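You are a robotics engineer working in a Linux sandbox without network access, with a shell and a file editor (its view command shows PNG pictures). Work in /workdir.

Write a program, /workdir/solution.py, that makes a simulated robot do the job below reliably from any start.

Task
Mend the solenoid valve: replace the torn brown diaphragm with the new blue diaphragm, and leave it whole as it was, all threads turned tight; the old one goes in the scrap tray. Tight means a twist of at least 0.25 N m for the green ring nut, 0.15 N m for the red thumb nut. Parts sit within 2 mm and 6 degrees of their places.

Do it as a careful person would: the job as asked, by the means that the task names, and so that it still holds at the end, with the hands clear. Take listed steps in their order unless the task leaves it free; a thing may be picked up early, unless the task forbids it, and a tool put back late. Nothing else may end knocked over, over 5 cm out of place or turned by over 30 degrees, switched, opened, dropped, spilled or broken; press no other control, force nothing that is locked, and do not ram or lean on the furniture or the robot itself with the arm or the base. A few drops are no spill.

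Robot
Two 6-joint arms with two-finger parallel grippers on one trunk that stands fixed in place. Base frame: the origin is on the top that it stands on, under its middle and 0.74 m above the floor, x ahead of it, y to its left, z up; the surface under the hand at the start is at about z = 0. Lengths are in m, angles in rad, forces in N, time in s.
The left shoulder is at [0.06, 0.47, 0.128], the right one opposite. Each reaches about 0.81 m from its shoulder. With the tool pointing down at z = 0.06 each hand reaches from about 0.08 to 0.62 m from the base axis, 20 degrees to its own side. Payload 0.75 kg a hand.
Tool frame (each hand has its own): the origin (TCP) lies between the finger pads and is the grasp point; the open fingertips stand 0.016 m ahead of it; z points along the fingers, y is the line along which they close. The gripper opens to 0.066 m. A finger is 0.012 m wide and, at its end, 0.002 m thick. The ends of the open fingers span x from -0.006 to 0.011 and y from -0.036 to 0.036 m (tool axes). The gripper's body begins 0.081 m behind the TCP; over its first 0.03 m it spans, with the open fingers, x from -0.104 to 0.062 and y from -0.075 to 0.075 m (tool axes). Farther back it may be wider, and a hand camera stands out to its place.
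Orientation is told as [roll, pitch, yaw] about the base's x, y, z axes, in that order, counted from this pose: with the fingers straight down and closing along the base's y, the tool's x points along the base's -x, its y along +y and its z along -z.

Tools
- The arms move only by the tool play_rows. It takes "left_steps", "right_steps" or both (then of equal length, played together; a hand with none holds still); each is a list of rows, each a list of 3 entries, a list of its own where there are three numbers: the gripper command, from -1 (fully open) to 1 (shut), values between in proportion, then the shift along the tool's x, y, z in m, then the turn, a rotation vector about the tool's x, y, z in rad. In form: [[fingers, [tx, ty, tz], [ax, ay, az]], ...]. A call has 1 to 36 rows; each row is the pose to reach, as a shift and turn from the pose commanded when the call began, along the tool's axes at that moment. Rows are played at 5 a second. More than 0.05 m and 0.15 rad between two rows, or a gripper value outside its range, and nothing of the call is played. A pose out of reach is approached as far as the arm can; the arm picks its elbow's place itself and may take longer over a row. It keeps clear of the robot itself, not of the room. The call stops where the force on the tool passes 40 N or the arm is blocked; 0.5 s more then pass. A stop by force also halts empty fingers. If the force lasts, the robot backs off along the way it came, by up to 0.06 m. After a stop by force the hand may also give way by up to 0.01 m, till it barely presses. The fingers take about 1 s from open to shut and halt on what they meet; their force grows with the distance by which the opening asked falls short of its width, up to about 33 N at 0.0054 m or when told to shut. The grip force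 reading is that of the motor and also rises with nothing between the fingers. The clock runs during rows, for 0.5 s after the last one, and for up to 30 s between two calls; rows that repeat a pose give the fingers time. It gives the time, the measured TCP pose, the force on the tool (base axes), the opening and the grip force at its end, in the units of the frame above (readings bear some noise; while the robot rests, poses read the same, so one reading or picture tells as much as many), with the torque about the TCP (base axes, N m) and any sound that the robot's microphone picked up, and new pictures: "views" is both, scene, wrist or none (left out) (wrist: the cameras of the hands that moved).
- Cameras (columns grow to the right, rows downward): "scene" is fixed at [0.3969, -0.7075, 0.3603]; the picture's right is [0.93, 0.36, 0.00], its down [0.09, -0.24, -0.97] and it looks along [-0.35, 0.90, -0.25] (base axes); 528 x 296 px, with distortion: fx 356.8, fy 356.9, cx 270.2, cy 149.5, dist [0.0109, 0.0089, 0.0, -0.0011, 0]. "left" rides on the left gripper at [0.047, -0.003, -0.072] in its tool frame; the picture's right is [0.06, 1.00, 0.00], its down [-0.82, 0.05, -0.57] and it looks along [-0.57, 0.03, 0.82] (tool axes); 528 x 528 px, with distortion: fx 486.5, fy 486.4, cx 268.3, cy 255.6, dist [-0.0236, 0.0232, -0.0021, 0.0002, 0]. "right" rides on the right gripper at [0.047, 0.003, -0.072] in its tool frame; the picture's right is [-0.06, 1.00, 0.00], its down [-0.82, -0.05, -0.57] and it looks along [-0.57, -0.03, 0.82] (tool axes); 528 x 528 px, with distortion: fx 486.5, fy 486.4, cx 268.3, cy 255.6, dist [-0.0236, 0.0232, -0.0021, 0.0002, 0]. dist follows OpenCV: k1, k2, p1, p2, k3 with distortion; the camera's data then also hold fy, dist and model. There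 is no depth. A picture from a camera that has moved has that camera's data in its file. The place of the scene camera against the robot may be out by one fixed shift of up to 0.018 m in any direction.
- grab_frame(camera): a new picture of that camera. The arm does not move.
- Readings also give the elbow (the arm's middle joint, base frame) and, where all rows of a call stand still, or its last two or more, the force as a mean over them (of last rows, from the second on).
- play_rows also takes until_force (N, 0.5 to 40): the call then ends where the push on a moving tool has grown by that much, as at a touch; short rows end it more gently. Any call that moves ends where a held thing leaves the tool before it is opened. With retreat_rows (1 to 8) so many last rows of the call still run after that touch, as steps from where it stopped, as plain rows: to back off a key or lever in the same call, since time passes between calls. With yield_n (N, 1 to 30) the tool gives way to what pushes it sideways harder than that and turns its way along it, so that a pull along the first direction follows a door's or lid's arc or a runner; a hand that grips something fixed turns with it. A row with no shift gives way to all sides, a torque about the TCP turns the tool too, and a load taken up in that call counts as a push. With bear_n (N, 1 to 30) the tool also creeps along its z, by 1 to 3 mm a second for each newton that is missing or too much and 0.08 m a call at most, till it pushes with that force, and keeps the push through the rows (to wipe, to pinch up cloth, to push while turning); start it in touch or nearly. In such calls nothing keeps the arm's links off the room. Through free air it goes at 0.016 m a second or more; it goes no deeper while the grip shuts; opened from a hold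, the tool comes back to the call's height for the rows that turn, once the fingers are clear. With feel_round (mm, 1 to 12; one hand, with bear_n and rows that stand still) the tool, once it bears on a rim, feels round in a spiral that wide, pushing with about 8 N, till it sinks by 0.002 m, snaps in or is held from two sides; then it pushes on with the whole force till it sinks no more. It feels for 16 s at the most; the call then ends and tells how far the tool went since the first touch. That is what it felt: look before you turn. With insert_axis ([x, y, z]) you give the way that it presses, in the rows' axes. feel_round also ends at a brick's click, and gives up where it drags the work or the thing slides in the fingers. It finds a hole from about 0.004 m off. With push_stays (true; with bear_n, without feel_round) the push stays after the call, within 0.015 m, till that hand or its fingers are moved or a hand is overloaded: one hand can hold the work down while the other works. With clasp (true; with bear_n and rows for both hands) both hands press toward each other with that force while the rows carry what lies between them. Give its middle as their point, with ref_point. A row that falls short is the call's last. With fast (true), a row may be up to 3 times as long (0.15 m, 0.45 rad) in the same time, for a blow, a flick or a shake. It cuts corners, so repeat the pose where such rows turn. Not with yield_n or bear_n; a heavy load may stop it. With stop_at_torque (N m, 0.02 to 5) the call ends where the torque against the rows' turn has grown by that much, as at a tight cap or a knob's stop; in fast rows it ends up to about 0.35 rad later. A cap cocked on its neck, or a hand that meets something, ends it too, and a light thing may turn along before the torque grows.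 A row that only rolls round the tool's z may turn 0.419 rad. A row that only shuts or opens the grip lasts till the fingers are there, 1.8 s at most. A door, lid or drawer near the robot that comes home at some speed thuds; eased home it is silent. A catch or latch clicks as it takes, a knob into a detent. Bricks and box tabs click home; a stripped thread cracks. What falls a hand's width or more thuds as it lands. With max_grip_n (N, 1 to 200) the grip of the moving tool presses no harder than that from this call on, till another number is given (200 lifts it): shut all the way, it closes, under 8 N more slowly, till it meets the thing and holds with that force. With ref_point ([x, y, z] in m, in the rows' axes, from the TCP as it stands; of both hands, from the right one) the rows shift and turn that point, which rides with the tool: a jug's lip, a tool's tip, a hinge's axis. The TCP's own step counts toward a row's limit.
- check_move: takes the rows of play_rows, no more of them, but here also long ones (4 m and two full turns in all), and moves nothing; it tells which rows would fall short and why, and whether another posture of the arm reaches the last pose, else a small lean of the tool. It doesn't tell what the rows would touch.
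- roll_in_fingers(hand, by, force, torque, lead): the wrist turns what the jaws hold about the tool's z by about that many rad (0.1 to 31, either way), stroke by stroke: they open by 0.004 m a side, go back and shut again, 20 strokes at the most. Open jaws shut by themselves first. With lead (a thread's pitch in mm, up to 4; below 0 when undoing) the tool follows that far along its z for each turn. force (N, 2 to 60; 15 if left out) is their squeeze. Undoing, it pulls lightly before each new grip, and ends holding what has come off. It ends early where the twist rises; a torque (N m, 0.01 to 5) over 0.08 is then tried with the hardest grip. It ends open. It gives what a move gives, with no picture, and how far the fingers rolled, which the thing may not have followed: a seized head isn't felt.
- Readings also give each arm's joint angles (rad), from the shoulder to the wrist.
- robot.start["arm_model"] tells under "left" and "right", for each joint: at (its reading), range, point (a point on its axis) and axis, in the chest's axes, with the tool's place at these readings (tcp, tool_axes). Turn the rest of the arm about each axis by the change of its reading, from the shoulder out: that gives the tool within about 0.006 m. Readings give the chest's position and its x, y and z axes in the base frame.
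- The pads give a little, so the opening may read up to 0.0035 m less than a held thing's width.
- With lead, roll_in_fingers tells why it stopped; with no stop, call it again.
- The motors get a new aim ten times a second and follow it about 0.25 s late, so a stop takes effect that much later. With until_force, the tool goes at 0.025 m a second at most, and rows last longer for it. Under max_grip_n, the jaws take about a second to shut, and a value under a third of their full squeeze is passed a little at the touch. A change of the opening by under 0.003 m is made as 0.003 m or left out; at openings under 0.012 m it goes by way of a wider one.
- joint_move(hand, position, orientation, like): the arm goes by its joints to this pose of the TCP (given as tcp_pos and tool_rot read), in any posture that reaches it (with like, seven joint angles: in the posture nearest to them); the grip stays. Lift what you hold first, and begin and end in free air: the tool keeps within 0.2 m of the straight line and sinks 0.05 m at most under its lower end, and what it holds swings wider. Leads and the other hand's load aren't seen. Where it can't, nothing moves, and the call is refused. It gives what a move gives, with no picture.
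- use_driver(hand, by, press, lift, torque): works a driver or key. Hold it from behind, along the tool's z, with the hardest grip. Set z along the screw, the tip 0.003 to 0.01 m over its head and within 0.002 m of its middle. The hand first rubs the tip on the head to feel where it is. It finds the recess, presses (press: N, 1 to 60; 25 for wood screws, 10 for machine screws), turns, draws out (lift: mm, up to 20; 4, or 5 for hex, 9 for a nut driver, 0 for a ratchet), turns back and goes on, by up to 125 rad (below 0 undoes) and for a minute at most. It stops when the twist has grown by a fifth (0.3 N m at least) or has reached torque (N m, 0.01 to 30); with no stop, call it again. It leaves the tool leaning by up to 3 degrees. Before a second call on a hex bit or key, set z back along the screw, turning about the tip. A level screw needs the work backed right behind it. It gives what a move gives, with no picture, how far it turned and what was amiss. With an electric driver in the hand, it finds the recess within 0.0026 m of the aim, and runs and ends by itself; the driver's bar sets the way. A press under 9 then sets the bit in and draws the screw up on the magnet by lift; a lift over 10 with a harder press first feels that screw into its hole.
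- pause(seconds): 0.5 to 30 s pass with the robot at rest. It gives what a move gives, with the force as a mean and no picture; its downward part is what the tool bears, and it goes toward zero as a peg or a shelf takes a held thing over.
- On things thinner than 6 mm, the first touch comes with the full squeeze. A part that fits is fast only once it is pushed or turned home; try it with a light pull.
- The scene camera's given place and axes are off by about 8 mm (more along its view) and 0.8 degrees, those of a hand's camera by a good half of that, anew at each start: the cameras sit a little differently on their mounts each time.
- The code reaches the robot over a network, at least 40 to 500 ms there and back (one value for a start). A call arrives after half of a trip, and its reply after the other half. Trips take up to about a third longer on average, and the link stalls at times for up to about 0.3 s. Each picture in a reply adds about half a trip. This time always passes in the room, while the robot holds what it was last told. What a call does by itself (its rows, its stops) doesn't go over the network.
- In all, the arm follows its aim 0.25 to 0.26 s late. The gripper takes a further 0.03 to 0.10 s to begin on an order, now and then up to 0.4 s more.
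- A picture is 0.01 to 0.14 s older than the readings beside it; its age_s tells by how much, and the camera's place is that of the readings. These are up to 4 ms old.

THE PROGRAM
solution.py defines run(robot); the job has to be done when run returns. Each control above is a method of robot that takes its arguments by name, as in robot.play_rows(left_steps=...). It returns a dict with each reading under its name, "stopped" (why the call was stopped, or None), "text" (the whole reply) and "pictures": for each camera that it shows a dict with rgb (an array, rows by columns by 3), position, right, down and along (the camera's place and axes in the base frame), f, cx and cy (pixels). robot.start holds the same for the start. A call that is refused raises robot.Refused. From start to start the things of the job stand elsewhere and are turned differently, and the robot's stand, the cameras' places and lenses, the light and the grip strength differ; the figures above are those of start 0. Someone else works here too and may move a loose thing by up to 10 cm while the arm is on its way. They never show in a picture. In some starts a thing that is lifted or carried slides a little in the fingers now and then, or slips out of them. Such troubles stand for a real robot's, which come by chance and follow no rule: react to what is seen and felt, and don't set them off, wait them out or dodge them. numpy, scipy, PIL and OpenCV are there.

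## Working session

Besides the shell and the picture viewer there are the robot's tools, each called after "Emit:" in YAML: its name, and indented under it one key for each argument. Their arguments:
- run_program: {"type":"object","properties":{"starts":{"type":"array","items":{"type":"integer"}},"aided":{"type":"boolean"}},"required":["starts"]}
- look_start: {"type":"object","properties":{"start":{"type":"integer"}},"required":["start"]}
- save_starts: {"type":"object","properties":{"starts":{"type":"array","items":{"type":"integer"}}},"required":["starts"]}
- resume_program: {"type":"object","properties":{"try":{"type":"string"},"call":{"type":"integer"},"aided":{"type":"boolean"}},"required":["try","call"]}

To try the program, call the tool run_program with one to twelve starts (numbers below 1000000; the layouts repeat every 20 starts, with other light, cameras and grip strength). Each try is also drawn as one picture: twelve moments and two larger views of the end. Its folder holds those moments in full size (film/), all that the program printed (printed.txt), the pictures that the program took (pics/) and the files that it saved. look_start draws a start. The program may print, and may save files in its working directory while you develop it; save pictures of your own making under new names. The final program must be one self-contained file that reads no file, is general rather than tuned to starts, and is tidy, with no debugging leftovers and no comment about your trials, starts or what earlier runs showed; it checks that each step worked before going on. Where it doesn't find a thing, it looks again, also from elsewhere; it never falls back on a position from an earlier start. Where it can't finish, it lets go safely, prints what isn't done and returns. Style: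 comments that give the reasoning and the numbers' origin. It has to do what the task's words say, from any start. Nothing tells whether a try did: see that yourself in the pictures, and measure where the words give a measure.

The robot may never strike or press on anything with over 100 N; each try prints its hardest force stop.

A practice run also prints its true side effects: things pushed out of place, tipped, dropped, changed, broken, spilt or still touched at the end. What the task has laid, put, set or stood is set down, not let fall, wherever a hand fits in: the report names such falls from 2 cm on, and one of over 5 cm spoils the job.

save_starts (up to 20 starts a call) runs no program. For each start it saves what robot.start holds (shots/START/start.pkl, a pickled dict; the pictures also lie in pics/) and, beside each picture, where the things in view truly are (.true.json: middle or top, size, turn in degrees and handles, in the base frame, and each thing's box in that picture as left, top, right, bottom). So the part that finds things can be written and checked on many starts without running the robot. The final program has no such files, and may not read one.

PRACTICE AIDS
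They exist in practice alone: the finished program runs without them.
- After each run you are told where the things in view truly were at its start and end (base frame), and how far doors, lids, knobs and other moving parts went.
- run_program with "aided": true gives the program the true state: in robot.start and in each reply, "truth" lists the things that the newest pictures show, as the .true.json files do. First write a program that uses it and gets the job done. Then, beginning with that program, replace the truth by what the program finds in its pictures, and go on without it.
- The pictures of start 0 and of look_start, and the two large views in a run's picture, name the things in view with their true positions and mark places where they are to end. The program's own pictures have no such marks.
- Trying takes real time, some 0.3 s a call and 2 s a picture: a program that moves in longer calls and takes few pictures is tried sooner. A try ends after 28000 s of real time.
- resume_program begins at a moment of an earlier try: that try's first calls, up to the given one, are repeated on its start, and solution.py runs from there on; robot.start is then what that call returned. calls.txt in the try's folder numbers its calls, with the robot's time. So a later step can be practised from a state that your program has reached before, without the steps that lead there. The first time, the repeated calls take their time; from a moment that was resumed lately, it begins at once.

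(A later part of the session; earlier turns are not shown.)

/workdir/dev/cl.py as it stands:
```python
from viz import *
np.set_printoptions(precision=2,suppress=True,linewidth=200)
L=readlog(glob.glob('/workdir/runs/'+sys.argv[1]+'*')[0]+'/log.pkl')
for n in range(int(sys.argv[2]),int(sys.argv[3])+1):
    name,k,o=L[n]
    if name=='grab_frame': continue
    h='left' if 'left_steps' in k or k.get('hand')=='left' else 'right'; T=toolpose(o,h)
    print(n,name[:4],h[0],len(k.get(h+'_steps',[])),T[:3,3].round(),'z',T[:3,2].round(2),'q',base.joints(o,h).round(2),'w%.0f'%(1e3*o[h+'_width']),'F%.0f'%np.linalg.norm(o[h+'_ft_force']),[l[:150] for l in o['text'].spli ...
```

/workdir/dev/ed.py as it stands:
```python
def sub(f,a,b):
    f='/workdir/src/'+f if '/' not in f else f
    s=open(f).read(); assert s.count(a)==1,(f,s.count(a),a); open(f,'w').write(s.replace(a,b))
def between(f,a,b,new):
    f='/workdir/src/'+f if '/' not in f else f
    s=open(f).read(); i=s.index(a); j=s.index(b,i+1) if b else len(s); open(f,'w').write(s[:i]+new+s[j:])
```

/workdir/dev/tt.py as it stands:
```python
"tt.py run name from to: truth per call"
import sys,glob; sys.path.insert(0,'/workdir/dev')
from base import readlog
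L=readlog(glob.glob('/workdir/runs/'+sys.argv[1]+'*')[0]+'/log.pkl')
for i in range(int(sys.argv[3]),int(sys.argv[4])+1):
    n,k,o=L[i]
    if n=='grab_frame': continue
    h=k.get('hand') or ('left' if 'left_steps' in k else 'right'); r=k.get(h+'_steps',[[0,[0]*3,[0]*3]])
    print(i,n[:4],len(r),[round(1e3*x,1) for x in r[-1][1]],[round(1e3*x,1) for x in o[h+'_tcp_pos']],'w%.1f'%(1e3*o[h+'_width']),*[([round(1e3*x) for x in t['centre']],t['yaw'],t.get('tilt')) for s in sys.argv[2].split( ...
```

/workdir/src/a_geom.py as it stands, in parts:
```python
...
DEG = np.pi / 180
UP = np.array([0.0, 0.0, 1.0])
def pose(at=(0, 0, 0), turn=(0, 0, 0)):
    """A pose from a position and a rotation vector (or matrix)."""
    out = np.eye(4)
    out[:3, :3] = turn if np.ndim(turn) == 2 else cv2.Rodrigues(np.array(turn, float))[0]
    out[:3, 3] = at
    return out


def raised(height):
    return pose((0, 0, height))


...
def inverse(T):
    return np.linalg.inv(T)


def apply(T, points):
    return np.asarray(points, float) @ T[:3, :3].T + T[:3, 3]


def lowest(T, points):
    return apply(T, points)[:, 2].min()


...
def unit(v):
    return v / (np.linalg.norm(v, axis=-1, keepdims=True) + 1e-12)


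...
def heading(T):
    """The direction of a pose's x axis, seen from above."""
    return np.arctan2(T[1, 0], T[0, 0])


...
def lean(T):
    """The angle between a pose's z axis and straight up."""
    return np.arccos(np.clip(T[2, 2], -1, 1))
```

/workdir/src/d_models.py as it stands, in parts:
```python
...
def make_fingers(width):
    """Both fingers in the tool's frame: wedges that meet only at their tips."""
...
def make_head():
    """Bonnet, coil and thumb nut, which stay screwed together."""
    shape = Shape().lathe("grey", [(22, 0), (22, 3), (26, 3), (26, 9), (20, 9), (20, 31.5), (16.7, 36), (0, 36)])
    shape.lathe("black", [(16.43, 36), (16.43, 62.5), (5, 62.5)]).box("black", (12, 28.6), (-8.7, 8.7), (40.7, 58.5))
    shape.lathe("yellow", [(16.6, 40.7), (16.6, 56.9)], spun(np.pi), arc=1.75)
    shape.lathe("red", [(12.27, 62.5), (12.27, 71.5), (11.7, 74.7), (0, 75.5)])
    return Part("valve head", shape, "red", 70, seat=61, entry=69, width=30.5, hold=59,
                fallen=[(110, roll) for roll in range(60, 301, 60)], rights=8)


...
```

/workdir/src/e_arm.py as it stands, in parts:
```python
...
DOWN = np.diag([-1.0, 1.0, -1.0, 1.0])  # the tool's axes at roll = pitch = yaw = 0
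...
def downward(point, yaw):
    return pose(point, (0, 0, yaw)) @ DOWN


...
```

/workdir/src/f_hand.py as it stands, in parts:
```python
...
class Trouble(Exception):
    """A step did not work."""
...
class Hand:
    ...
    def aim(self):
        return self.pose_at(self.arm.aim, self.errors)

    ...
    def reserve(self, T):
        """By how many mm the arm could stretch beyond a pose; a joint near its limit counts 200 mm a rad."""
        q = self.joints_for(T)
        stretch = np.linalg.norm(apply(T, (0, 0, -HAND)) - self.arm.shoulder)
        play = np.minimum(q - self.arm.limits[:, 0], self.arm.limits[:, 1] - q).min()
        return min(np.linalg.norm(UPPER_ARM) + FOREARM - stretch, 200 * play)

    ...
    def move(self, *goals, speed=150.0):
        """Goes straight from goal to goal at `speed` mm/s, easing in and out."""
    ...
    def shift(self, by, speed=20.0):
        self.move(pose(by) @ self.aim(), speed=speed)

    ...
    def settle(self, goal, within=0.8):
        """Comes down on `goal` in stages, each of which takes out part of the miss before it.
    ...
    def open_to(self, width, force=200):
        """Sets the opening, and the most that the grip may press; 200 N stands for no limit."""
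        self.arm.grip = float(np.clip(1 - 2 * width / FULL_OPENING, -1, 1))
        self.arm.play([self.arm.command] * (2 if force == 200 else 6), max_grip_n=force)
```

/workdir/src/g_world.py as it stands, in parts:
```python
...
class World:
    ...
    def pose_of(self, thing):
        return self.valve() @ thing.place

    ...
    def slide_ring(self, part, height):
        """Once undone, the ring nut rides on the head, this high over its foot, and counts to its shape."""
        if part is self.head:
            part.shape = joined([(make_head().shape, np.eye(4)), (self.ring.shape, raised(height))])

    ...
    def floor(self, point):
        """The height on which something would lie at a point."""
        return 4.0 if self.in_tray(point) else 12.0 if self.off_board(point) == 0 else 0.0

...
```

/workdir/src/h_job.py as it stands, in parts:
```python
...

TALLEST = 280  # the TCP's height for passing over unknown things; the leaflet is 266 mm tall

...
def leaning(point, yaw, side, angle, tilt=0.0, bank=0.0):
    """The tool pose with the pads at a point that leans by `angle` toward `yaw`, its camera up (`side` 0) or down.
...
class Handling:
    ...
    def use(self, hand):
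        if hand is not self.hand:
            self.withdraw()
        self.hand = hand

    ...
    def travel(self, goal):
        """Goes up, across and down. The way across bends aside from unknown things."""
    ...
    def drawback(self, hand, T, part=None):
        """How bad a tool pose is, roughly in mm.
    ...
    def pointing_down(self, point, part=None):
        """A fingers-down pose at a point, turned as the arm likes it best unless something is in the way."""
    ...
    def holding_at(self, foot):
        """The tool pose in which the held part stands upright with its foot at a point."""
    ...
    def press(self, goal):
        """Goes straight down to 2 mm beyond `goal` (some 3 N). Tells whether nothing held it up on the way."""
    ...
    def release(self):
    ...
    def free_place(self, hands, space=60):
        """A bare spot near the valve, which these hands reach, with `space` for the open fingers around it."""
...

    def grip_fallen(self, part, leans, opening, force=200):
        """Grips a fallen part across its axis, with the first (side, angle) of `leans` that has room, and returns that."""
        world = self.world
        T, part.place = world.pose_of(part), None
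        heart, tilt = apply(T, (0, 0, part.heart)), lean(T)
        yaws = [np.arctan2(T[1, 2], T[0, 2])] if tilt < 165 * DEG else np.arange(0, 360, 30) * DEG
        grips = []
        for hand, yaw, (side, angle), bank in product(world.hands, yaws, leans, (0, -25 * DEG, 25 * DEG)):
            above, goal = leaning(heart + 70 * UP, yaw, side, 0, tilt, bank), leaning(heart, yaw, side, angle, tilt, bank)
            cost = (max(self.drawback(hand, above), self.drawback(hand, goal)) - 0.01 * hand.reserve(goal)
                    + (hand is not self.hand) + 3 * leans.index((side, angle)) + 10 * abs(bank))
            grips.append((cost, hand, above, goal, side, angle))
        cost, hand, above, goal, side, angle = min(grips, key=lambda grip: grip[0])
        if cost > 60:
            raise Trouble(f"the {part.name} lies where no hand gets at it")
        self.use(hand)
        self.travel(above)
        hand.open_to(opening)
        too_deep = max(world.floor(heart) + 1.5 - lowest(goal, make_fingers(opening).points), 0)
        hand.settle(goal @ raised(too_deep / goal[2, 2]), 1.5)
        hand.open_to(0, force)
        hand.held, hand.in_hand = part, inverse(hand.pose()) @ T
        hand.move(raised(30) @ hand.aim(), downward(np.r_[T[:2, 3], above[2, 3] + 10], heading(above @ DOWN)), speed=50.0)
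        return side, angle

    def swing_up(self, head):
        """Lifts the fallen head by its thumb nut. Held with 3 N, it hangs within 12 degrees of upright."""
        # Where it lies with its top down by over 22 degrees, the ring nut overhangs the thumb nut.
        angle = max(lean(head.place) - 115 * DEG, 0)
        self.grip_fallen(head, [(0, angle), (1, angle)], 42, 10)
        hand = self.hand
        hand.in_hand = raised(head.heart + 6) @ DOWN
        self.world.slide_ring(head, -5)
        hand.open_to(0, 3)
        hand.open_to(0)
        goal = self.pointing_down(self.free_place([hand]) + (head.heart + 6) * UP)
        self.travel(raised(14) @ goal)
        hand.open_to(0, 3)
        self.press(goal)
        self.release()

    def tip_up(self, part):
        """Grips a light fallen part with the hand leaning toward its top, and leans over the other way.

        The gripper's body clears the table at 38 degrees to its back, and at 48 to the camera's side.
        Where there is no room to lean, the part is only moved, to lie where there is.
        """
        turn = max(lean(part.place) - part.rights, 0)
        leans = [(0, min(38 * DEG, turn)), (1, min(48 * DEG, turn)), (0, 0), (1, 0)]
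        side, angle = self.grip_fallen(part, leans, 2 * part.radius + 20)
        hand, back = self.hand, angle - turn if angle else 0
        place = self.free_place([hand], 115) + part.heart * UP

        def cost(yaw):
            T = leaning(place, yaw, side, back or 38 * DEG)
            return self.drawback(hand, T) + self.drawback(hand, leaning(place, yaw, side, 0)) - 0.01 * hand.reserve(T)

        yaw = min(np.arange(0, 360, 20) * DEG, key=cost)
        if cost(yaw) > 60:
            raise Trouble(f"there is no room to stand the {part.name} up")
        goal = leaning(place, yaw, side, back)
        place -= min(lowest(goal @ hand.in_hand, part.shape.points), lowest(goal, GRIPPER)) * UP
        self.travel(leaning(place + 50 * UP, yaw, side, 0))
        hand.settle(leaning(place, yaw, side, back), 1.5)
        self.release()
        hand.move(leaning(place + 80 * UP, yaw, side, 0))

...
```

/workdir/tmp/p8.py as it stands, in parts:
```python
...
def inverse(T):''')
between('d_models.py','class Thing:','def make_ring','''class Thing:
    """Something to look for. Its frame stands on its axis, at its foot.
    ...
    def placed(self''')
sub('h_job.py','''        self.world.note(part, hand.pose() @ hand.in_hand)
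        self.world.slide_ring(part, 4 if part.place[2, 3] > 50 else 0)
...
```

```bash
cd /workdir/dev && python3 tt.py 058 bonnet,thumb 1 98 | cut -c1-200; python3 cl.py 058 1 12; python3 cl.py 058 20 36; grep PRINT ../runs/057*/trace.txt;  grep PRINT ../runs/056*/trace.txt; python3 tt.py 057 bonnet,thumb 1 18
```

```text
1 play 14 [-111.1, 27.2, 93.8] [408.7, 111.3, 86.7] w66.0 ([379, 134, 26], -128.0, 113) ([405, 119, 13], -128.0, 113)
2 play 2 [-0.0, -0.0, 0.0] [408.2, 111.1, 85.3] w42.0 ([379, 134, 26], -128.0, 113) ([405, 119, 13], -128.0, 113)
3 play 9 [2.0, -2.1, 54.2] [407.1, 111.1, 32.1] w42.0 ([379, 134, 26], -128.0, 113) ([405, 119, 13], -128.0, 113)
4 play 3 [-0.7, 1.7, 7.6] [408.3, 111.3, 25.2] w42.0 ([379, 134, 26], -128.0, 113) ([405, 119, 13], -128.0, 113)
5 play 2 [0.2, -0.3, 4.3] [408.3, 110.9, 20.9] w42.0 ([379, 134, 26], -128.0, 113) ([405, 119, 13], -128.0, 113)
6 play 2 [0.3, 0.1, 4.1] [408.1, 111.1, 17.1] w42.0 ([379, 134, 26], -128.0, 113) ([405, 119, 13], -128.0, 113)
7 play 6 [0.0, 0.0, 0.0] [410.3, 113.6, 16.0] w26.3 ([376, 137, 26], -122.0, 114) ([404, 124, 13], -122.0, 114)
8 play 15 [63.7, -1.9, -97.7] [352.0, 146.0, 98.7] w0.0 ([418, 178, 27], 163.0, 110) ([406, 149, 15], 163.0, 110)
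9 join 1 [0.0, 0.0, 0.0] [351.4, 146.9, 98.9] w0.0 ([430, 179, 26], 141.0, 112) ([414, 153, 13], 141.0, 112)
10 play 2 [0.0, 0.0, 0.0] [351.8, 147.0, 98.9] w40.0 ([430, 179, 26], 141.0, 112) ([414, 153, 13], 141.0, 112)
11 play 6 [-2.5, 1.2, -38.8] [351.7, 146.6, 125.8] w40.0 ([430, 179, 26], 141.0, 112) ([414, 153, 13], 141.0, 112)
12 play 2 [-0.0, -0.0, 0.0] [352.1, 146.2, 126.8] w66.0 ([430, 179, 26], 141.0, 112) ([414, 153, 13], 141.0, 112)
13 play 8 [101.3, -12.3, -58.6] [260.2, 188.4, 187.1] w66.0 ([430, 179, 26], 141.0, 112) ([414, 153, 13], 141.0, 112)
15 play 15 [-49.9, 66.0, -2.5] [337.5, 192.9, 192.9] w66.0 ([430, 179, 26], 141.0, 112) ([414, 153, 13], 141.0, 112)
17 play 9 [48.8, -31.8, -17.3] [346.3, 244.2, 206.2] w66.0 ([430, 179, 26], 141.0, 112) ([414, 153, 13], 141.0, 112)
19 play 6 [4.6, 79.7, 33.5] [425.7, 251.9, 192.1] w66.0 ([430, 179, 26], 141.0, 112) ([414, 153, 13], 141.0, 112)
21 play 10 [-129.4, -17.6, 84.3] [412.5, 144.2, 88.0] w66.0 ([430, 179, 26], 141.0, 112) ([414, 153, 13], 141.0, 112)
22 play 2 [0.0, 0.0, 0.0] [412.2, 143.9, 87.1] w42.0 ([430, 179, 26], 141.0, 112) ([414, 153, 13], 141.0, 112)
23 play 9 [-2.6, -1.8, 54.2] [411.6, 143.1, 32.6] w42.0 ([430, 179, 26], 141.0, 112) ([414, 153, 13], 141.0, 112)
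24 play 3 [2.0, 0.3, 8.1] [412.6, 143.1, 24.6] w42.0 ([430, 179, 26], 141.0, 112) ([414, 153, 13], 141.0, 112)
25 play 2 [0.3, -0.3, 4.0] [412.1, 143.9, 20.6] w42.0 ([430, 179, 26], 141.0, 112) ([414, 153, 13], 141.0, 112)
26 play 2 [-0.2, 0.1, 4.0] [412.6, 143.9, 16.6] w42.0 ([430, 179, 26], 141.0, 112) ([414, 153, 13], 141.0, 112)
27 play 6 [0.0, 0.0, 0.0] [413.0, 144.7, 15.8] w28.3 ([432, 180, 26], 140.0, 112) ([416, 154, 13], 140.0, 112)
28 play 15 [71.2, 2.2, -100.3] [447.8, 201.5, 93.2] w27.7 ([467, 238, 92], 149.0, 90) ([450, 209, 92], 149.0, 90)
29 play 6 [0.0, 0.0, 0.0] [448.0, 202.0, 94.0] w27.7 ([467, 238, 92], 150.0, 88) ([450, 210, 94], 150.0, 88)
30 play 2 [0.0, 0.0, 0.0] [448.4, 202.3, 95.1] w27.2 ([468, 239, 93], 150.0, 87) ([451, 210, 95], 150.0, 87)
31 play 21 [-70.5, -4.2, 26.3] [410.7, 145.4, 88.6] w27.2 ([383, 177, 87], -134.0, 88) ([407, 154, 88], -134.0, 88)
32 play 6 [0.0, 0.0, 0.0] [410.3, 145.7, 87.3] w27.6 ([383, 177, 85], -133.0, 86) ([407, 154, 87], -133.0, 86)
33 play 3 [0.1, -0.2, 4.5] [410.3, 145.0, 83.9] w27.6 ([383, 177, 82], -133.0, 86) ([407, 154, 84], -133.0, 86)
34 play 3 [0.1, -0.2, 4.5] [409.9, 145.4, 79.2] w27.6 ([383, 177, 77], -133.0, 86) ([407, 154, 79], -133.0, 86)
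35 play 3 [0.1, -0.2, 4.3] [410.6, 144.7, 74.9] w27.6 ([383, 177, 72], -133.0, 86) ([407, 153, 75], -133.0, 86)
36 play 1 [-0.1, 0.1, -2.5] [410.5, 144.8, 74.7] w27.6 ([383, 177, 72], -133.0, 86) ([407, 153, 74], -133.0, 86)
37 play 2 [-0.0, 0.0, 0.0] [410.0, 145.3, 74.8] w43.7 ([411, 163, 26], -175.0, 112) ([417, 133, 13], -175.0, 112)
38 play 7 [-3.5, 3.4, -65.5] [410.3, 145.3, 120.0] w43.6 ([410, 162, 25], -176.0, 112) ([416, 132, 13], -176.0, 112)
39 play 2 [0.0, -0.0, 0.0] [411.1, 145.8, 120.9] w65.7 ([410, 162, 25], -176.0, 112) ([416, 132, 13], -176.0, 112)
40 play 10 [78.9, 67.4, -77.5] [404.4, 244.0, 203.4] w65.7 ([410, 162, 25], -176.0, 112) ([416, 132, 13], -176.0, 112)
42 play 4 [-18.4, 2.3, 24.9] [406.6, 235.8, 192.9] w65.7 ([410, 162, 25], -176.0, 112) ([416, 132, 13], -176.0, 112)
44 play 9 [-131.0, 9.9, 82.7] [416.2, 122.6, 85.7] w65.7 ([410, 162, 25], -176.0, 112) ([416, 132, 13], -176.0, 112)
45 play 2 [0.0, 0.0, 0.0] [415.9, 122.2, 84.6] w41.6 ([410, 162, 25], -176.0, 112) ([416, 132, 13], -176.0, 112)
46 play 9 [-0.4, -3.0, 54.2] [415.8, 121.4, 32.4] w41.6 ([410, 162, 25], -176.0, 112) ([416, 132, 13], -176.0, 112)
47 play 3 [1.7, 2.1, 8.3] [417.0, 123.3, 23.7] w41.6 ([410, 162, 25], -176.0, 112) ([416, 132, 13], -176.0, 112)
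48 play 2 [-1.3, -1.2, 3.7] [417.2, 122.6, 19.6] w41.6 ([410, 162, 25], -176.0, 112) ([416, 132, 13], -176.0, 112)
49 play 2 [-0.6, -1.1, 3.7] [417.1, 122.5, 16.0] w41.6 ([410, 162, 25], -176.0, 112) ([416, 132, 13], -176.0, 112)
50 play 6 [0.0, 0.0, -0.0] [418.5, 122.1, 15.9] w27.7 ([411, 164, 24], -173.0, 108) ([418, 133, 14], -173.0, 108)
51 play 15 [69.9, 3.0, -95.8] [404.4, 189.1, 93.0] w27.7 ([396, 230, 95], -169.0, 94) ([403, 198, 92], -169.0, 94)
52 play 6 [0.0, 0.0, 0.0] [403.6, 191.0, 95.5] w10.7 ([396, 224, 24], -174.0, 108) ([403, 193, 13], -174.0, 108)
53 join 1 [0.0, 0.0, 0.0] [403.7, 190.9, 95.5] w0.0 ([396, 224, 24], -174.0, 108) ([403, 193, 13], -174.0, 108)
54 play 2 [0.0, 0.0, 0.0] [403.7, 190.9, 95.5] w0.0 ([396, 224, 24], -174.0, 108) ([403, 193, 13], -174.0, 108)
55 play 15 [-45.6, -2.9, 15.8] [409.7, 145.5, 89.7] w0.0 ([396, 224, 24], -174.0, 108) ([403, 193, 13], -174.0, 108)
56 play 2 [-0.0, 0.0, 0.0] [409.6, 145.2, 89.2] w40.0 ([396, 224, 24], -174.0, 108) ([403, 193, 13], -174.0, 108)
57 play 7 [-3.2, 3.0, -60.3] [409.8, 144.7, 125.6] w40.0 ([396, 224, 24], -174.0, 108) ([403, 193, 13], -174.0, 108)
58 play 2 [0.0, 0.0, -0.0] [410.5, 145.1, 126.4] w66.0 ([396, 224, 24], -174.0, 108) ([403, 193, 13], -174.0, 108)
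59 play 10 [78.3, 66.8, -72.2] [403.9, 244.3, 204.3] w66.0 ([396, 224, 24], -174.0, 108) ([403, 193, 13], -174.0, 108)
61 play 5 [50.5, -12.5, 24.9] [393.7, 299.3, 191.3] w66.0 ([396, 224, 24], -174.0, 108) ([403, 193, 13], -174.0, 108)
63 play 9 [-137.7, 7.8, 92.8] [403.5, 184.8, 88.6] w66.0 ([396, 224, 24], -174.0, 108) ([403, 193, 13], -174.0, 108)
64 play 2 [-0.0, 0.0, 0.0] [402.7, 184.8, 87.5] w42.0 ([396, 224, 24], -174.0, 108) ([403, 193, 13], -174.0, 108)
65 play 9 [-0.9, -3.2, 54.2] [402.4, 183.6, 33.6] w42.0 ([396, 224, 24], -174.0, 108) ([403, 193, 13], -174.0, 108)
66 play 3 [1.0, 1.7, 8.4] [404.3, 184.2, 24.7] w42.0 ([396, 224, 24], -174.0, 108) ([403, 193, 13], -174.0, 108)
67 play 2 [-0.7, -1.3, 3.6] [404.0, 184.6, 21.3] w42.0 ([396, 224, 24], -174.0, 108) ([403, 193, 13], -174.0, 108)
68 play 2 [-1.0, -1.1, 4.0] [404.0, 184.0, 18.4] w42.0 ([396, 224, 24], -174.0, 108) ([403, 193, 13], -174.0, 108)
69 play 6 [-0.0, 0.0, -0.0] [402.1, 184.0, 15.8] w28.1 ([396, 225, 24], -175.0, 108) ([401, 193, 13], -175.0, 108)
70 play 15 [72.9, 2.4, -92.0] [389.9, 252.4, 94.6] w27.6 ([382, 293, 95], -169.0, 93) ([388, 260, 93], -169.0, 93)
71 play 6 [0.0, 0.0, 0.0] [389.7, 253.0, 94.7] w27.7 ([381, 294, 92], -167.0, 86) ([388, 261, 94], -167.0, 86)
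72 play 2 [0.0, 0.0, 0.0] [389.7, 253.4, 94.7] w20.8 ([381, 295, 79], -163.0, 61) ([387, 266, 96], -162.0, 61)
73 play 15 [-110.5, 1.7, 19.7] [410.0, 145.5, 88.2] w20.8 ([383, 178, 73], -129.0, 61) ([403, 157, 89], -128.0, 61)
74 play 6 [0.0, 0.0, 0.0] [409.7, 145.2, 87.9] w21.3 ([382, 178, 72], -129.0, 60) ([402, 157, 89], -128.0, 60)
75 play 3 [0.1, -0.2, 4.5] [409.6, 145.1, 84.7] w21.3 ([382, 178, 69], -129.0, 60) ([403, 157, 86], -128.0, 60)
76 play 3 [0.1, -0.2, 4.5] [409.8, 145.0, 79.9] w21.3 ([383, 178, 64], -129.0, 60) ([403, 157, 81], -128.0, 60)
77 play 3 [0.1, -0.3, 4.5] [409.5, 145.1, 75.0] w21.3 ([383, 178, 59], -129.0, 60) ([403, 157, 76], -128.0, 60)
78 play 2 [0.0, -0.0, 0.1] [409.4, 145.3, 74.3] w21.3 ([382, 178, 59], -129.0, 60) ([402, 157, 75], -128.0, 60)
79 play 1 [-0.1, 0.1, -2.5] [409.3, 145.3, 74.3] w21.3 ([382, 178, 59], -129.0, 60) ([402, 157, 75], -128.0, 60)
80 play 2 [-0.0, 0.0, 0.0] [409.5, 145.5, 74.3] w37.3 ([403, 143, 24], -105.0, 109) ([435, 138, 13], -105.0, 109)
81 play 7 [-3.5, 3.6, -65.4] [410.4, 145.1, 120.1] w37.3 ([403, 143, 24], -105.0, 109) ([435, 138, 13], -105.0, 109)
82 play 2 [0.0, 0.0, 0.0] [410.3, 145.1, 121.1] w66.0 ([403, 143, 24], -105.0, 109) ([435, 138, 13], -105.0, 109)
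83 play 10 [78.3, 67.0, -77.4] [402.6, 244.6, 202.6] w66.0 ([403, 143, 24], -105.0, 109) ([435, 138, 13], -105.0, 109)
85 play 4 [-37.1, 0.9, 17.5] [400.6, 218.2, 192.5] w66.0 ([403, 143, 24], -105.0, 109) ([435, 138, 13], -105.0, 109)
87 play 19 [-100.6, 27.0, 94.5] [433.4, 132.1, 86.0] w66.0 ([403, 143, 24], -105.0, 109) ([435, 138, 13], -105.0, 109)
88 play 2 [0.0, 0.0, 0.0] [432.6, 131.9, 84.4] w42.0 ([403, 143, 24], -105.0, 109) ([435, 138, 13], -105.0, 109)
89 play 9 [-2.8, 1.6, 54.1] [432.3, 131.5, 32.0] w42.0 ([403, 143, 24], -105.0, 109) ([435, 138, 13], -105.0, 109)
90 play 3 [1.4, -1.6, 7.7] [433.4, 131.7, 24.5] w42.0 ([403, 143, 24], -105.0, 109) ([435, 138, 13], -105.0, 109)
91 play 2 [-0.0, -0.0, 4.0] [433.7, 132.0, 20.5] w42.0 ([403, 143, 24], -105.0, 109) ([435, 138, 13], -105.0, 109)
92 play 2 [-0.4, 0.6, 4.0] [433.9, 131.5, 16.2] w42.0 ([403, 143, 24], -105.0, 109) ([435, 138, 13], -105.0, 109)
93 play 6 [-0.0, 0.0, 0.0] [434.4, 132.9, 15.8] w27.6 ([403, 144, 24], -104.0, 109) ([434, 139, 13], -105.0, 109)
94 play 15 [-60.9, 2.2, -99.0] [411.7, 136.2, 61.4] w10.5 ([403, 143, 26], -106.0, 111) ([434, 139, 14], -107.0, 111)
95 join 1 [0.0, 0.0, 0.0] [412.5, 135.9, 61.7] w0.0 ([404, 143, 26], -107.0, 112) ([434, 138, 13], -108.0, 112)
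96 play 2 [0.0, 0.0, 0.0] [412.1, 135.4, 61.5] w40.0 ([405, 149, 26], -103.0, 112) ([435, 143, 13], -104.0, 112)
97 play 9 [3.8, -1.8, -71.9] [412.0, 136.5, 120.5] w40.0 ([403, 142, 25], -101.0, 112) ([434, 140, 13], -102.0, 112)
98 play 2 [0.0, 0.0, 0.0] [412.3, 136.4, 121.5] w66.0 ([403, 142, 25], -101.0, 112) ([434, 140, 13], -102.0, 112)
1 play l 14 [409. 111.  87.] z [ 0.05  0.01 -1.  ] q [ 0.82  0.53  1.27 -0.04  1.31  0.25] w66 F7 []
2 play l 2 [408. 111.  85.] z [ 0.04  0.01 -1.  ] q [ 0.82  0.53  1.28 -0.04  1.31  0.26] w42 F6 []
3 play l 9 [407. 111.  32.] z [ 0.04  0.01 -1.  ] q [ 0.82  0.59  1.36 -0.04  1.16  0.25] w42 F5 []
4 play l 3 [408. 111.  25.] z [ 0.04  0.01 -1.  ] q [ 0.82  0.6   1.37 -0.04  1.15  0.25] w42 F6 []
5 play l 2 [408. 111.  21.] z [ 0.04  0.01 -1.  ] q [ 0.81  0.61  1.37 -0.04  1.14  0.25] w42 F5 []
6 play l 2 [408. 111.  17.] z [ 0.04  0.01 -1.  ] q [ 0.81  0.61  1.38 -0.04  1.12  0.25] w42 F6 []
7 play l 6 [410. 114.  16.] z [ 0.05  0.01 -1.  ] q [ 0.81  0.61  1.38 -0.04  1.12  0.25] w26 F7 []
8 play l 15 [352. 146.  99.] z [ 0.05  0.01 -1.  ] q [ 0.86  0.31  1.59 -0.04  1.22  0.29] w0 F5 []
9 join l 0 [351. 147.  99.] z [ 0.04  0.01 -1.  ] q [ 0.86  0.31  1.59 -0.04  1.22  0.29] w0 F7 []
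10 play l 2 [352. 147.  99.] z [ 0.04  0.01 -1.  ] q [ 0.86  0.31  1.59 -0.04  1.22  0.29] w40 F2 []
11 play l 6 [352. 147. 126.] z [ 0.04  0.01 -1.  ] q [ 0.86  0.28  1.54 -0.04  1.3   0.29] w40 F9 []
12 play l 2 [352. 146. 127.] z [ 0.04  0.01 -1.  ] q [ 0.86  0.28  1.54 -0.04  1.3   0.29] w66 F9 []
21 play l 10 [412. 144.  88.] z [ 0.05  0.02 -1.  ] q [ 0.76  0.46  1.39 -0.05  1.27 -1.39] w66 F6 []
22 play l 2 [412. 144.  87.] z [ 0.05  0.02 -1.  ] q [ 0.76  0.46  1.39 -0.04  1.27 -1.4 ] w42 F6 []
23 play l 9 [412. 143.  33.] z [ 0.04  0.01 -1.  ] q [ 0.77  0.53  1.47 -0.04  1.12 -1.4 ] w42 F6 []
24 play l 3 [413. 143.  25.] z [ 0.05  0.01 -1.  ] q [ 0.76  0.54  1.48 -0.04  1.1  -1.4 ] w42 F7 []
25 play l 2 [412. 144.  21.] z [ 0.04  0.01 -1.  ] q [ 0.76  0.55  1.49 -0.04  1.09 -1.4 ] w42 F5 []
26 play l 2 [413. 144.  17.] z [ 0.04  0.01 -1.  ] q [ 0.76  0.55  1.49 -0.04  1.08 -1.4 ] w42 F7 []
27 play l 6 [413. 145.  16.] z [ 0.04  0.01 -1.  ] q [ 0.76  0.55  1.49 -0.04  1.08 -1.4 ] w28 F6 []
28 play l 15 [448. 202.  93.] z [ 0.04  0.03 -1.  ] q [ 0.62  0.44  1.42 -0.05  1.28 -1.54] w28 F10 []
29 play l 6 [448. 202.  94.] z [ 0.04  0.03 -1.  ] q [ 0.62  0.43  1.42 -0.05  1.28 -1.54] w28 F9 []
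30 play l 2 [448. 202.  95.] z [ 0.04  0.03 -1.  ] q [ 0.62  0.43  1.41 -0.05  1.28 -1.54] w27 F9 []
31 play l 21 [411. 145.  89.] z [ 0.04  0.02 -1.  ] q [ 0.76  0.46  1.39 -0.04  1.28 -0.06] w27 F5 []
32 play l 6 [410. 146.  87.] z [ 0.04  0.02 -1.  ] q [ 0.77  0.46  1.4  -0.05  1.27 -0.06] w28 F4 []
33 play l 3 [410. 145.  84.] z [ 0.05  0.02 -1.  ] q [ 0.77  0.46  1.4  -0.05  1.26 -0.06] w28 F5 []
34 play l 3 [410. 145.  79.] z [ 0.04  0.02 -1.  ] q [ 0.77  0.46  1.41 -0.05  1.24 -0.06] w28 F5 []
35 play l 3 [411. 145.  75.] z [ 0.04  0.02 -1.  ] q [ 0.77  0.47  1.42 -0.05  1.24 -0.06] w28 F4 []
36 play l 1 [410. 145.  75.] z [ 0.04  0.02 -1.  ] q [ 0.77  0.47  1.42 -0.05  1.24 -0.06] w28 F1 []
PRINT [121.96 187.22   9.07]
PRINT shut w 23.4 8.7 [125. 186.  17.] TRUE 91 195 foot -18 yaw -112 tilt 112
PRINT lift w 23.3 8.7 [124. 187.  95.] TRUE 105 193 foot 10 yaw -89 tilt 23
PRINT 7 w 23.3 8.3 [124. 187.  95.] TRUE 105 193 foot 10 yaw -89 tilt 23
PRINT 5 w 23.4 6.4 [124. 187.  96.] TRUE 107 192 foot 11 yaw -88 tilt 19
PRINT 4 w 23.4 5.9 [124. 187.  96.] TRUE 107 192 foot 11 yaw -88 tilt 19
PRINT 3 w 23.7 3.9 [124. 187.  97.] TRUE 111 191 foot 13 yaw -88 tilt 12
PRINT 2 w 23.7 3.5 [124. 187.  97.] TRUE 111 191 foot 13 yaw -88 tilt 12
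PRINT 1.5 w 23.7 3.6 [124. 187.  97.] TRUE 111 191 foot 13 yaw -88 tilt 12
PRINT 1 w 23.7 3.1 [124. 187.  97.] TRUE 111 191 foot 13 yaw -88 tilt 12
PRINT [121.96 187.22   9.07]
PRINT shut w 23.4 8.3 [125. 187.  17.] TRUE 92 196 foot -18 yaw -112 tilt 112
PRINT lift w 23.4 8.7 [125. 188.  59.] TRUE 91 197 foot -8 yaw -97 tilt 61
PRINT 7 w 23.4 7.9 [125. 188.  59.] TRUE 91 197 foot -8 yaw -97 tilt 61
PRINT 5 w 23.5 6.0 [125. 188.  60.] TRUE 91 197 foot -8 yaw -96 tilt 60
PRINT 4 w 23.5 6.1 [125. 188.  60.] TRUE 91 197 foot -8 yaw -96 tilt 60
PRINT 3 w 23.7 3.3 [125. 188.  60.] TRUE 91 197 foot -8 yaw -96 tilt 60
PRINT 2 w 23.7 3.8 [125. 188.  60.] TRUE 91 197 foot -8 yaw -96 tilt 60
PRINT 1.5 w 23.7 3.2 [125. 188.  60.] TRUE 91 197 foot -8 yaw -96 tilt 60
PRINT 1 w 23.7 2.8 [125. 188.  60.] TRUE 91 197 foot -8 yaw -96 tilt 60
1 play 16 [-103.7, 37.1, 99.0] [129.7, 176.7, 81.0] w66.0 ([96, 197, 26], -113.0, 112) ([126, 189, 13], -113.0, 112)
2 play 2 [-0.0, 0.0, 0.0] [130.0, 176.8, 80.5] w40.0 ([96, 197, 26], -113.0, 112) ([126, 189, 13], -113.0, 112)
3 play 8 [2.9, -0.4, 44.6] [129.2, 176.9, 35.8] w40.0 ([96, 197, 26], -113.0, 112) ([126, 189, 13], -113.0, 112)
4 play 3 [1.3, -0.5, 8.7] [128.9, 176.9, 27.6] w40.0 ([96, 197, 26], -113.0, 112) ([126, 189, 13], -113.0, 112)
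5 play 2 [0.6, -0.3, 4.5] [128.4, 176.7, 23.1] w40.0 ([96, 197, 26], -113.0, 112) ([126, 188, 13], -113.0, 112)
6 play 2 [0.1, 0.1, 4.2] [128.4, 176.4, 18.4] w40.0 ([96, 196, 26], -113.0, 112) ([126, 188, 13], -113.0, 112)
7 play 2 [0.0, 0.0, 0.0] [128.3, 176.5, 18.1] w23.4 ([91, 195, 26], -112.0, 112) ([122, 188, 13], -112.0, 112)
8 play 13 [-7.5, -3.1, -92.1] [129.6, 177.8, 96.8] w23.3 ([105, 193, 56], -89.0, 23) ([118, 189, 86], -89.0, 23)
10 play 4 [0.0, 0.0, 0.0] [129.6, 177.9, 97.1] w23.3 ([105, 193, 56], -89.0, 23) ([118, 189, 87], -89.0, 23)
11 play 4 [0.0, 0.0, 0.0] [129.5, 177.9, 97.3] w23.4 ([107, 192, 55], -88.0, 19) ([118, 189, 87], -88.0, 19)
12 play 4 [0.0, 0.0, 0.0] [129.5, 177.9, 97.3] w23.4 ([107, 192, 55], -88.0, 19) ([118, 189, 87], -88.0, 19)
13 play 4 [0.0, 0.0, 0.0] [129.5, 177.7, 98.6] w23.7 ([111, 191, 54], -88.0, 12) ([118, 189, 87], -88.0, 12)
14 play 4 [0.0, 0.0, 0.0] [129.5, 177.7, 98.6] w23.7 ([111, 191, 54], -88.0, 12) ([118, 189, 87], -88.0, 12)
15 play 4 [0.0, 0.0, 0.0] [129.5, 177.7, 98.6] w23.7 ([111, 191, 54], -88.0, 12) ([118, 189, 87], -88.0, 12)
16 play 4 [0.0, 0.0, 0.0] [129.5, 177.7, 98.6] w23.7 ([111, 191, 54], -88.0, 12) ([118, 189, 87], -88.0, 12)Traceback (most recent call last):
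  File "/workdir/dev/tt.py", line 6, in <module>
    n,k,o=L[i]
          ~^^^
IndexError: list index out of range
```

```bash
cd /workdir && ls runs/058*/pics runs/058*/film; cat dev/fv.py | head -40; python3 - <<'E'
import cv2,glob,numpy as np
f=sorted(glob.glob('/workdir/runs/058*/pics/*.png'))
ims=[cv2.imread(x)[100:420,100:420] for x in f[3:9]]
ims=[cv2.resize(i,None,fx=1.3,fy=1.3) for i in ims]
cv2.imwrite('/workdir/tmp/a.png',np.vstack([np.hstack(ims[:3]),np.hstack(ims[3:6])]))
E
```

```text
runs/058_start144/film:
00_0s.png
01_20s.png
02_70s.png
03_89s.png
04_108s.png
05_130s.png
06_161s.png
07_189s.png
08_225s.png
09_267s.png
10_345s.png
11_399s.png

runs/058_start144/pics:
161_left.json
161_left.png
177_left.json
177_left.png
179_left.json
179_left.png
181_left.json
181_left.png
184_left.json
184_left.png
207_left.json
207_left.png
210_left.json
210_left.png
228_left.json
228_left.png
231_left.json
231_left.png
255_left.json
255_left.png
257_left.json
257_left.png
"fv.py run id id ... : draws logged fits"
from viz import *
def loadfits(run):
    run=run if os.path.isdir(run) else glob.glob('/workdir/runs/'+run+'*')[0]
    L=readlog(run+'/log.pkl'); SH={}; F={}
    for kind,i,d in readlog(run+'/fits.pkl'):
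        if kind=='shape': SH[i]=Shape(); SH[i].__dict__.update(d)
        else: F[i]=d
    def get(i):
        d=dict(F[i]); d['shape']=SH[d['shape']]; d['n']=d['views'][0][0]; d['truth']={t['name']:t for t in L[d['n']][2].get('truth',[])}
        d['views']=[(Picture(L[n][2]['pictures'][h],g),c,[(SH[s],T) for s,T in o]) for n,h,g,c,o in d['views']]; return d
    return F,get,L
def drawfit(d,key='pose',k=0.9,v=0,crop=None,text=''):
    p,c,o=d['views'][v]
    return draw(p,[(s,inverse(c)@T) for s,T in [(d['shape'],d[key])]+o],[0],k=k,crop=crop,text='%s %s n%d %.2f'%(text,d['tag'],d['n'],d['score']))
if __name__=='__main__':
    F,get,L=loadfits(sys.argv[1]); A=sys.argv[2:]; k=0.9 if len(A)<=6 else 0.68
    show([draw(Picture(*L[int(a[1:])][2]['pictures'].values()),[],k=k,text=a) if a[0]=='n' else drawfit(get(int(a.strip('g'))),'guess' if 'g' in a else 'pose',k,text=a) for a in A],min(3,len(A)) if len(A)<=6 else 4)
```

View /workdir/tmp/a.png

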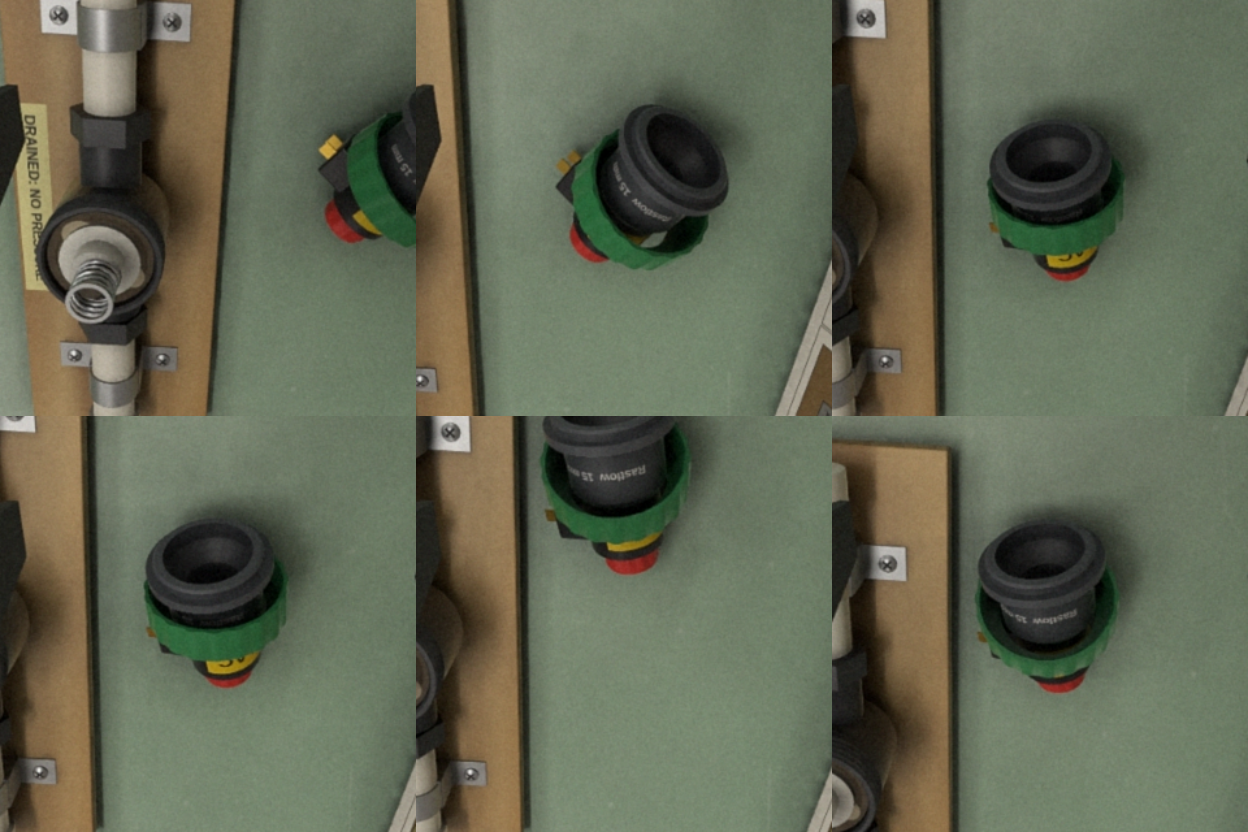

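```bash
cd /workdir/dev && python3 - <<'E'
from ed import *
between('h_job.py','    def grip_fallen(','    def tip_up(','''    def straddle_fallen(self, part, height, leans, opening):
        """Brings the open fingers around a fallen part, `height` along its axis.

        The hand leans by the first (side, angle) of `leans` that has room, which is returned.
        """
        world, T = self.world, self.world.pose_of(part)
        point, tilt = apply(T, (0, 0, height)), lean(T)
        yaws = [np.arctan2(T[1, 2], T[0, 2])] if tilt < 165 * DEG else np.arange(0, 360, 30) * DEG
        grips = []
        for hand, yaw, (side, angle), bank in product(world.hands, yaws, leans, (0, -25 * DEG, 25 * DEG)):
            above, goal = leaning(point + 70 * UP, yaw, side, 0, tilt, bank), leaning(point, yaw, side, angle, tilt, bank)
            cost = (max(self.drawback(hand, above, part), self.drawback(hand, goal, part)) - 0.01 * hand.reserve(goal)
                    + (hand is not self.hand) + 3 * leans.index((side, angle)) + 10 * abs(bank))
            grips.append((cost, hand, above, goal, side, angle))
        cost, hand, above, goal, side, angle = min(grips, key=lambda grip: grip[0])
        if cost > 60:
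            raise Trouble(f"the {part.name} lies where no hand gets at it")
        self.use(hand)
        self.travel(above)
        hand.open_to(opening)
        part.place = None
        too_deep = max(world.floor(point) + 1.5 - lowest(goal, make_fingers(opening).points), 0)
        hand.settle(goal @ raised(too_deep / goal[2, 2]), 1.5)
        return side, angle

    def lift_fallen(self, part, T):
        """Lifts a part that was gripped lying at `T`, and brings the fingers upright over where its foot was."""
        hand = self.hand
        hand.held, hand.in_hand = part, inverse(hand.pose()) @ T
        above = downward((*T[:2, 3], hand.aim()[2, 3] + 80), heading(hand.aim() @ DOWN))
        hand.move(raised(30) @ hand.aim(), above, speed=50.0)

    def swing_up(self, head):
        """Lifts the fallen head by its thumb nut. Held with 3 N, it hangs within 12 degrees of upright."""
        # Lying at 112 degrees, the coil overhangs the thumb nut; upright fingers clear it at the nut's very top.
        T, angle = self.world.pose_of(head), max(lean(head.place) - 112 * DEG, 0)
        self.straddle_fallen(head, head.height, [(0, angle), (1, angle + 10 * DEG)], 42)
        hand = self.hand
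        for _ in range(4):
            hand.open_to(0, 10)
            excess = hand.arm.width - THUMB_NUT_WIDTH
            if abs(excess) < 1.5:
                break
            hand.open_to(42)
            hand.shift(2.5 * np.sign(excess) * unit(T[:3, 2] * [1, 1, 0]))
        else:
            raise Trouble("the fingers missed the thumb nut")
        self.lift_fallen(head, T)
        hand.in_hand = raised(head.heart + 6) @ DOWN
        self.world.slide_ring(head, -5)
        goal = self.holding_at(self.free_place([hand]))
        self.travel(raised(14) @ goal)
        hand.open_to(0, 3)
        # It is lowered until it bears, so that it doesn't drop even if it has not swung down.
        self.press(raised(-55) @ goal)
        self.release()

''')
sub('h_job.py','goal = self.holding_at(self.free_place([hand]))\n','goal = self.pointing_down(self.free_place([hand]) + (head.heart + 6) * UP)\n')
sub('h_job.py','''        turn = max(lean(part.place) - part.rights, 0)
''','''        T, turn = self.world.pose_of(part), max(lean(part.place) - part.rights, 0)
''')
sub('h_job.py','''        side, angle = self.grip_fallen(part, leans, 2 * part.radius + 20)
        hand, back = self.hand, angle - turn if angle else 0
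''','''        side, angle = self.straddle_fallen(part, part.heart, leans, 2 * part.radius + 20)
        hand, back = self.hand, angle - turn if angle else 0
        hand.open_to(0)
        self.lift_fallen(part, T)
''')
sub('h_job.py','TALLEST = 280','THUMB_NUT_WIDTH = 23.4  # as the opening reads\nTALLEST = 280')
sub('d_models.py','fallen=[(110, roll) for roll in range(60, 301, 60)]','fallen=[(138, 0), *((110, roll) for roll in range(60, 301, 60))]')
E
cd ..; grep -l "head.*tilt 13[3-9]" runs/*/trace.txt; grep -h "head.*tilt 13[3-9]" runs/*/trace.txt | head -5; TRIES=3 ./mk 055_start144 136 2 3
```

```text
try=runs/055_start144 call=136
```

Emit:
resume_program:
  try: "runs/055_start144"
  call: 136
  aided: true

```text
start 144: the program ran to its end; ended at 312 s after 66 calls; force stops 1, the hardest at 40 N; side effects: none; picture: runs/059_start144/film.png
truly, at the start (base frame, m): new blue diaphragm middle [0.137, 0.047, 0.013], turned -46.0 degrees; grey valve bonnet middle [0.3, 0.15, 0.097], turned -90.0 degrees; solenoid coil middle [0.3, 0.141, 0.11], turned -90.0 degrees; green ring nut middle [0.3, 0.15, 0.065], turned -90.0 degrees; red thumb nut middle [0.3, 0.15, 0.13], turned -90.0 degrees; leaflet middle [0.621, 0.097, 0.133], turned -96.0 degrees
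truly, at the end (base frame, m): new blue diaphragm middle [0.137, 0.047, 0.013], turned -46.0 degrees; white backing plate middle [0.3, 0.15, 0.068], turned -90.0 degrees; valve spring middle [0.301, 0.149, 0.084], turned -89.0 degrees; grey valve bonnet middle [0.41, 0.151, 0.036], turned -90.0 degrees; solenoid coil middle [0.41, 0.142, 0.049], turned -90.0 degrees; green ring nut middle [0.411, 0.151, 0.009], turned 90.0 degrees; red thumb nut middle [0.41, 0.151, 0.069], turned -90.0 degrees; torn brown diaphragm middle [0.3, 0.15, 0.071], turned -90.0 degrees; scrap tray top [0.335, -0.101, 0.004], turned -58.0 degrees; leaflet middle [0.621, 0.097, 0.133], turned -96.0 degrees; scrap tray middle [0.335, -0.101, 0.018], turned -58.0 degrees
```

```bash
cd /workdir && ./tv 059; cd dev; python3 tt.py 059 bonnet,thumb 5 24 2>&1 | cut -c1-170
```

```text
0 == park valve head t 0 left
0 == swing_up valve head t 0 left
STOPPED 8 stopped in row 11 (left hand): the force on the tool passed its limit at 40 N 
PRINT Trouble: stopped in row 11 (left hand): the force on the tool passed its limit at 40 N 
10 == set_down [405. 150.   0.] t 221.2 left
16  press True [ 2.8 -0.8  0.6] [3.7, -2.9, 14.6] TRUE 386 178 foot -17 yaw -142 tilt 115
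21 == park valve head t 235.8 left
25  found valve head 363.1 198.7 38.5 yaw -148 lean 113.3 TRUE 386 177 foot -18 yaw -144 tilt 113
25 == swing_up valve head t 245.2 left
38  press False [-0.2 -1.2 58.1] [6.6, -5.6, 13.2] TRUE 399 161 foot -1 yaw -116 tilt 6
46  found valve head 396.2 163.1 0.5 yaw -116 lean 0.8 TRUE 396 164 foot 0 yaw -116 tilt 0
49  measure valve head True #7 0.82/359 396.1 163.0 0.1 yaw -116 lean 0.8 TRUE 396 164 foot 0 yaw -116 tilt 0
56 == set_down [405. 150.   0.] t 298.9 left
61  press True [ 0.  -0.1  0.1] [8.1, -7.1, 14.2] TRUE 411 151 foot 0 yaw -90 tilt 1
66  measure valve head True #10 0.81/367 410.6 150.9 0.3 yaw -90 lean 0.7 TRUE 410 151 foot 0 yaw -90 tilt 0
END 66 311.8
5 play 2 [0.4, -1.1, 3.9] [412.5, 109.3, 20.0] w42.0 ([379, 134, 26], -128.0, 113) ([405, 119, 13], -128.0, 113)
6 play 2 [0.3, -0.9, 4.2] [412.2, 109.3, 16.0] w42.0 ([379, 134, 26], -128.0, 113) ([405, 119, 13], -128.0, 113)
7 play 6 [0.0, 0.0, -0.0] [412.9, 110.4, 15.8] w23.4 ([377, 135, 26], -125.0, 113) ([405, 121, 13], -125.0, 113)
8 play 15 [68.9, -0.0, -96.7] [398.8, 126.4, 75.3] w23.5 ([367, 149, 53], -109.0, 61) ([393, 135, 69], -109.0, 61)
9 join 1 [0.0, 0.0, 0.0] [398.9, 126.2, 75.4] w23.4 ([367, 149, 53], -109.0, 61) ([393, 135, 69], -109.0, 61)
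10 play 9 [-5.2, 2.5, -66.2] [398.9, 127.2, 126.0] w23.4 ([367, 149, 102], -108.0, 58) ([392, 136, 119], -108.0, 58)
11 play 8 [11.5, 21.3, 99.1] [412.0, 145.3, 55.1] w23.5 ([385, 177, 36], -127.0, 66) ([407, 155, 49], -127.0, 66)
13 play 6 [0.6, -1.8, 28.7] [413.9, 145.4, 29.5] w23.5 ([387, 179, 26], -136.0, 93) ([410, 155, 24], -136.0, 93)
14 play 3 [0.1, -0.2, 4.5] [414.8, 144.3, 27.3] w23.7 ([387, 178, 26], -137.0, 98) ([411, 155, 22], -137.0, 98)
15 play 3 [0.1, -0.2, 4.5] [414.3, 144.4, 22.8] w23.7 ([387, 178, 27], -140.0, 109) ([409, 156, 16], -140.0, 109)
16 play 3 [0.1, -0.2, 4.1] [414.0, 144.4, 19.0] w23.7 ([386, 178, 27], -142.0, 115) ([408, 157, 13], -142.0, 115)
17 play 1 [-0.1, 0.1, -2.5] [414.0, 144.4, 19.0] w23.7 ([386, 178, 27], -142.0, 115) ([408, 156, 13], -142.0, 115)
18 play 2 [0.0, -0.0, -0.0] [409.8, 142.9, 15.9] w39.3 ([386, 177, 26], -144.0, 113) ([407, 155, 13], -144.0, 113)
19 play 7 [-7.0, 3.7, -65.3] [411.3, 145.2, 55.5] w39.6 ([386, 177, 26], -144.0, 113) ([407, 155, 13], -144.0, 113)
20 play 2 [-0.0, 0.0, 0.0] [411.8, 145.7, 56.7] w65.7 ([386, 177, 26], -144.0, 113) ([407, 155, 13], -144.0, 113)
21 play 2 [-0.0, 0.0, 0.0] [411.8, 145.7, 56.7] w65.7 ([386, 177, 26], -144.0, 113) ([407, 155, 13], -144.0, 113)
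22 play 13 [77.3, 69.1, -142.5] [405.8, 245.1, 203.9] w65.7 ([386, 177, 26], -144.0, 113) ([407, 155, 13], -144.0, 113)
24 play 4 [-0.5, -23.7, 13.9] [383.4, 251.0, 191.7] w65.7 ([386, 177, 26], -144.0, 113) ([407, 155, 13], -144.0, 113)
```

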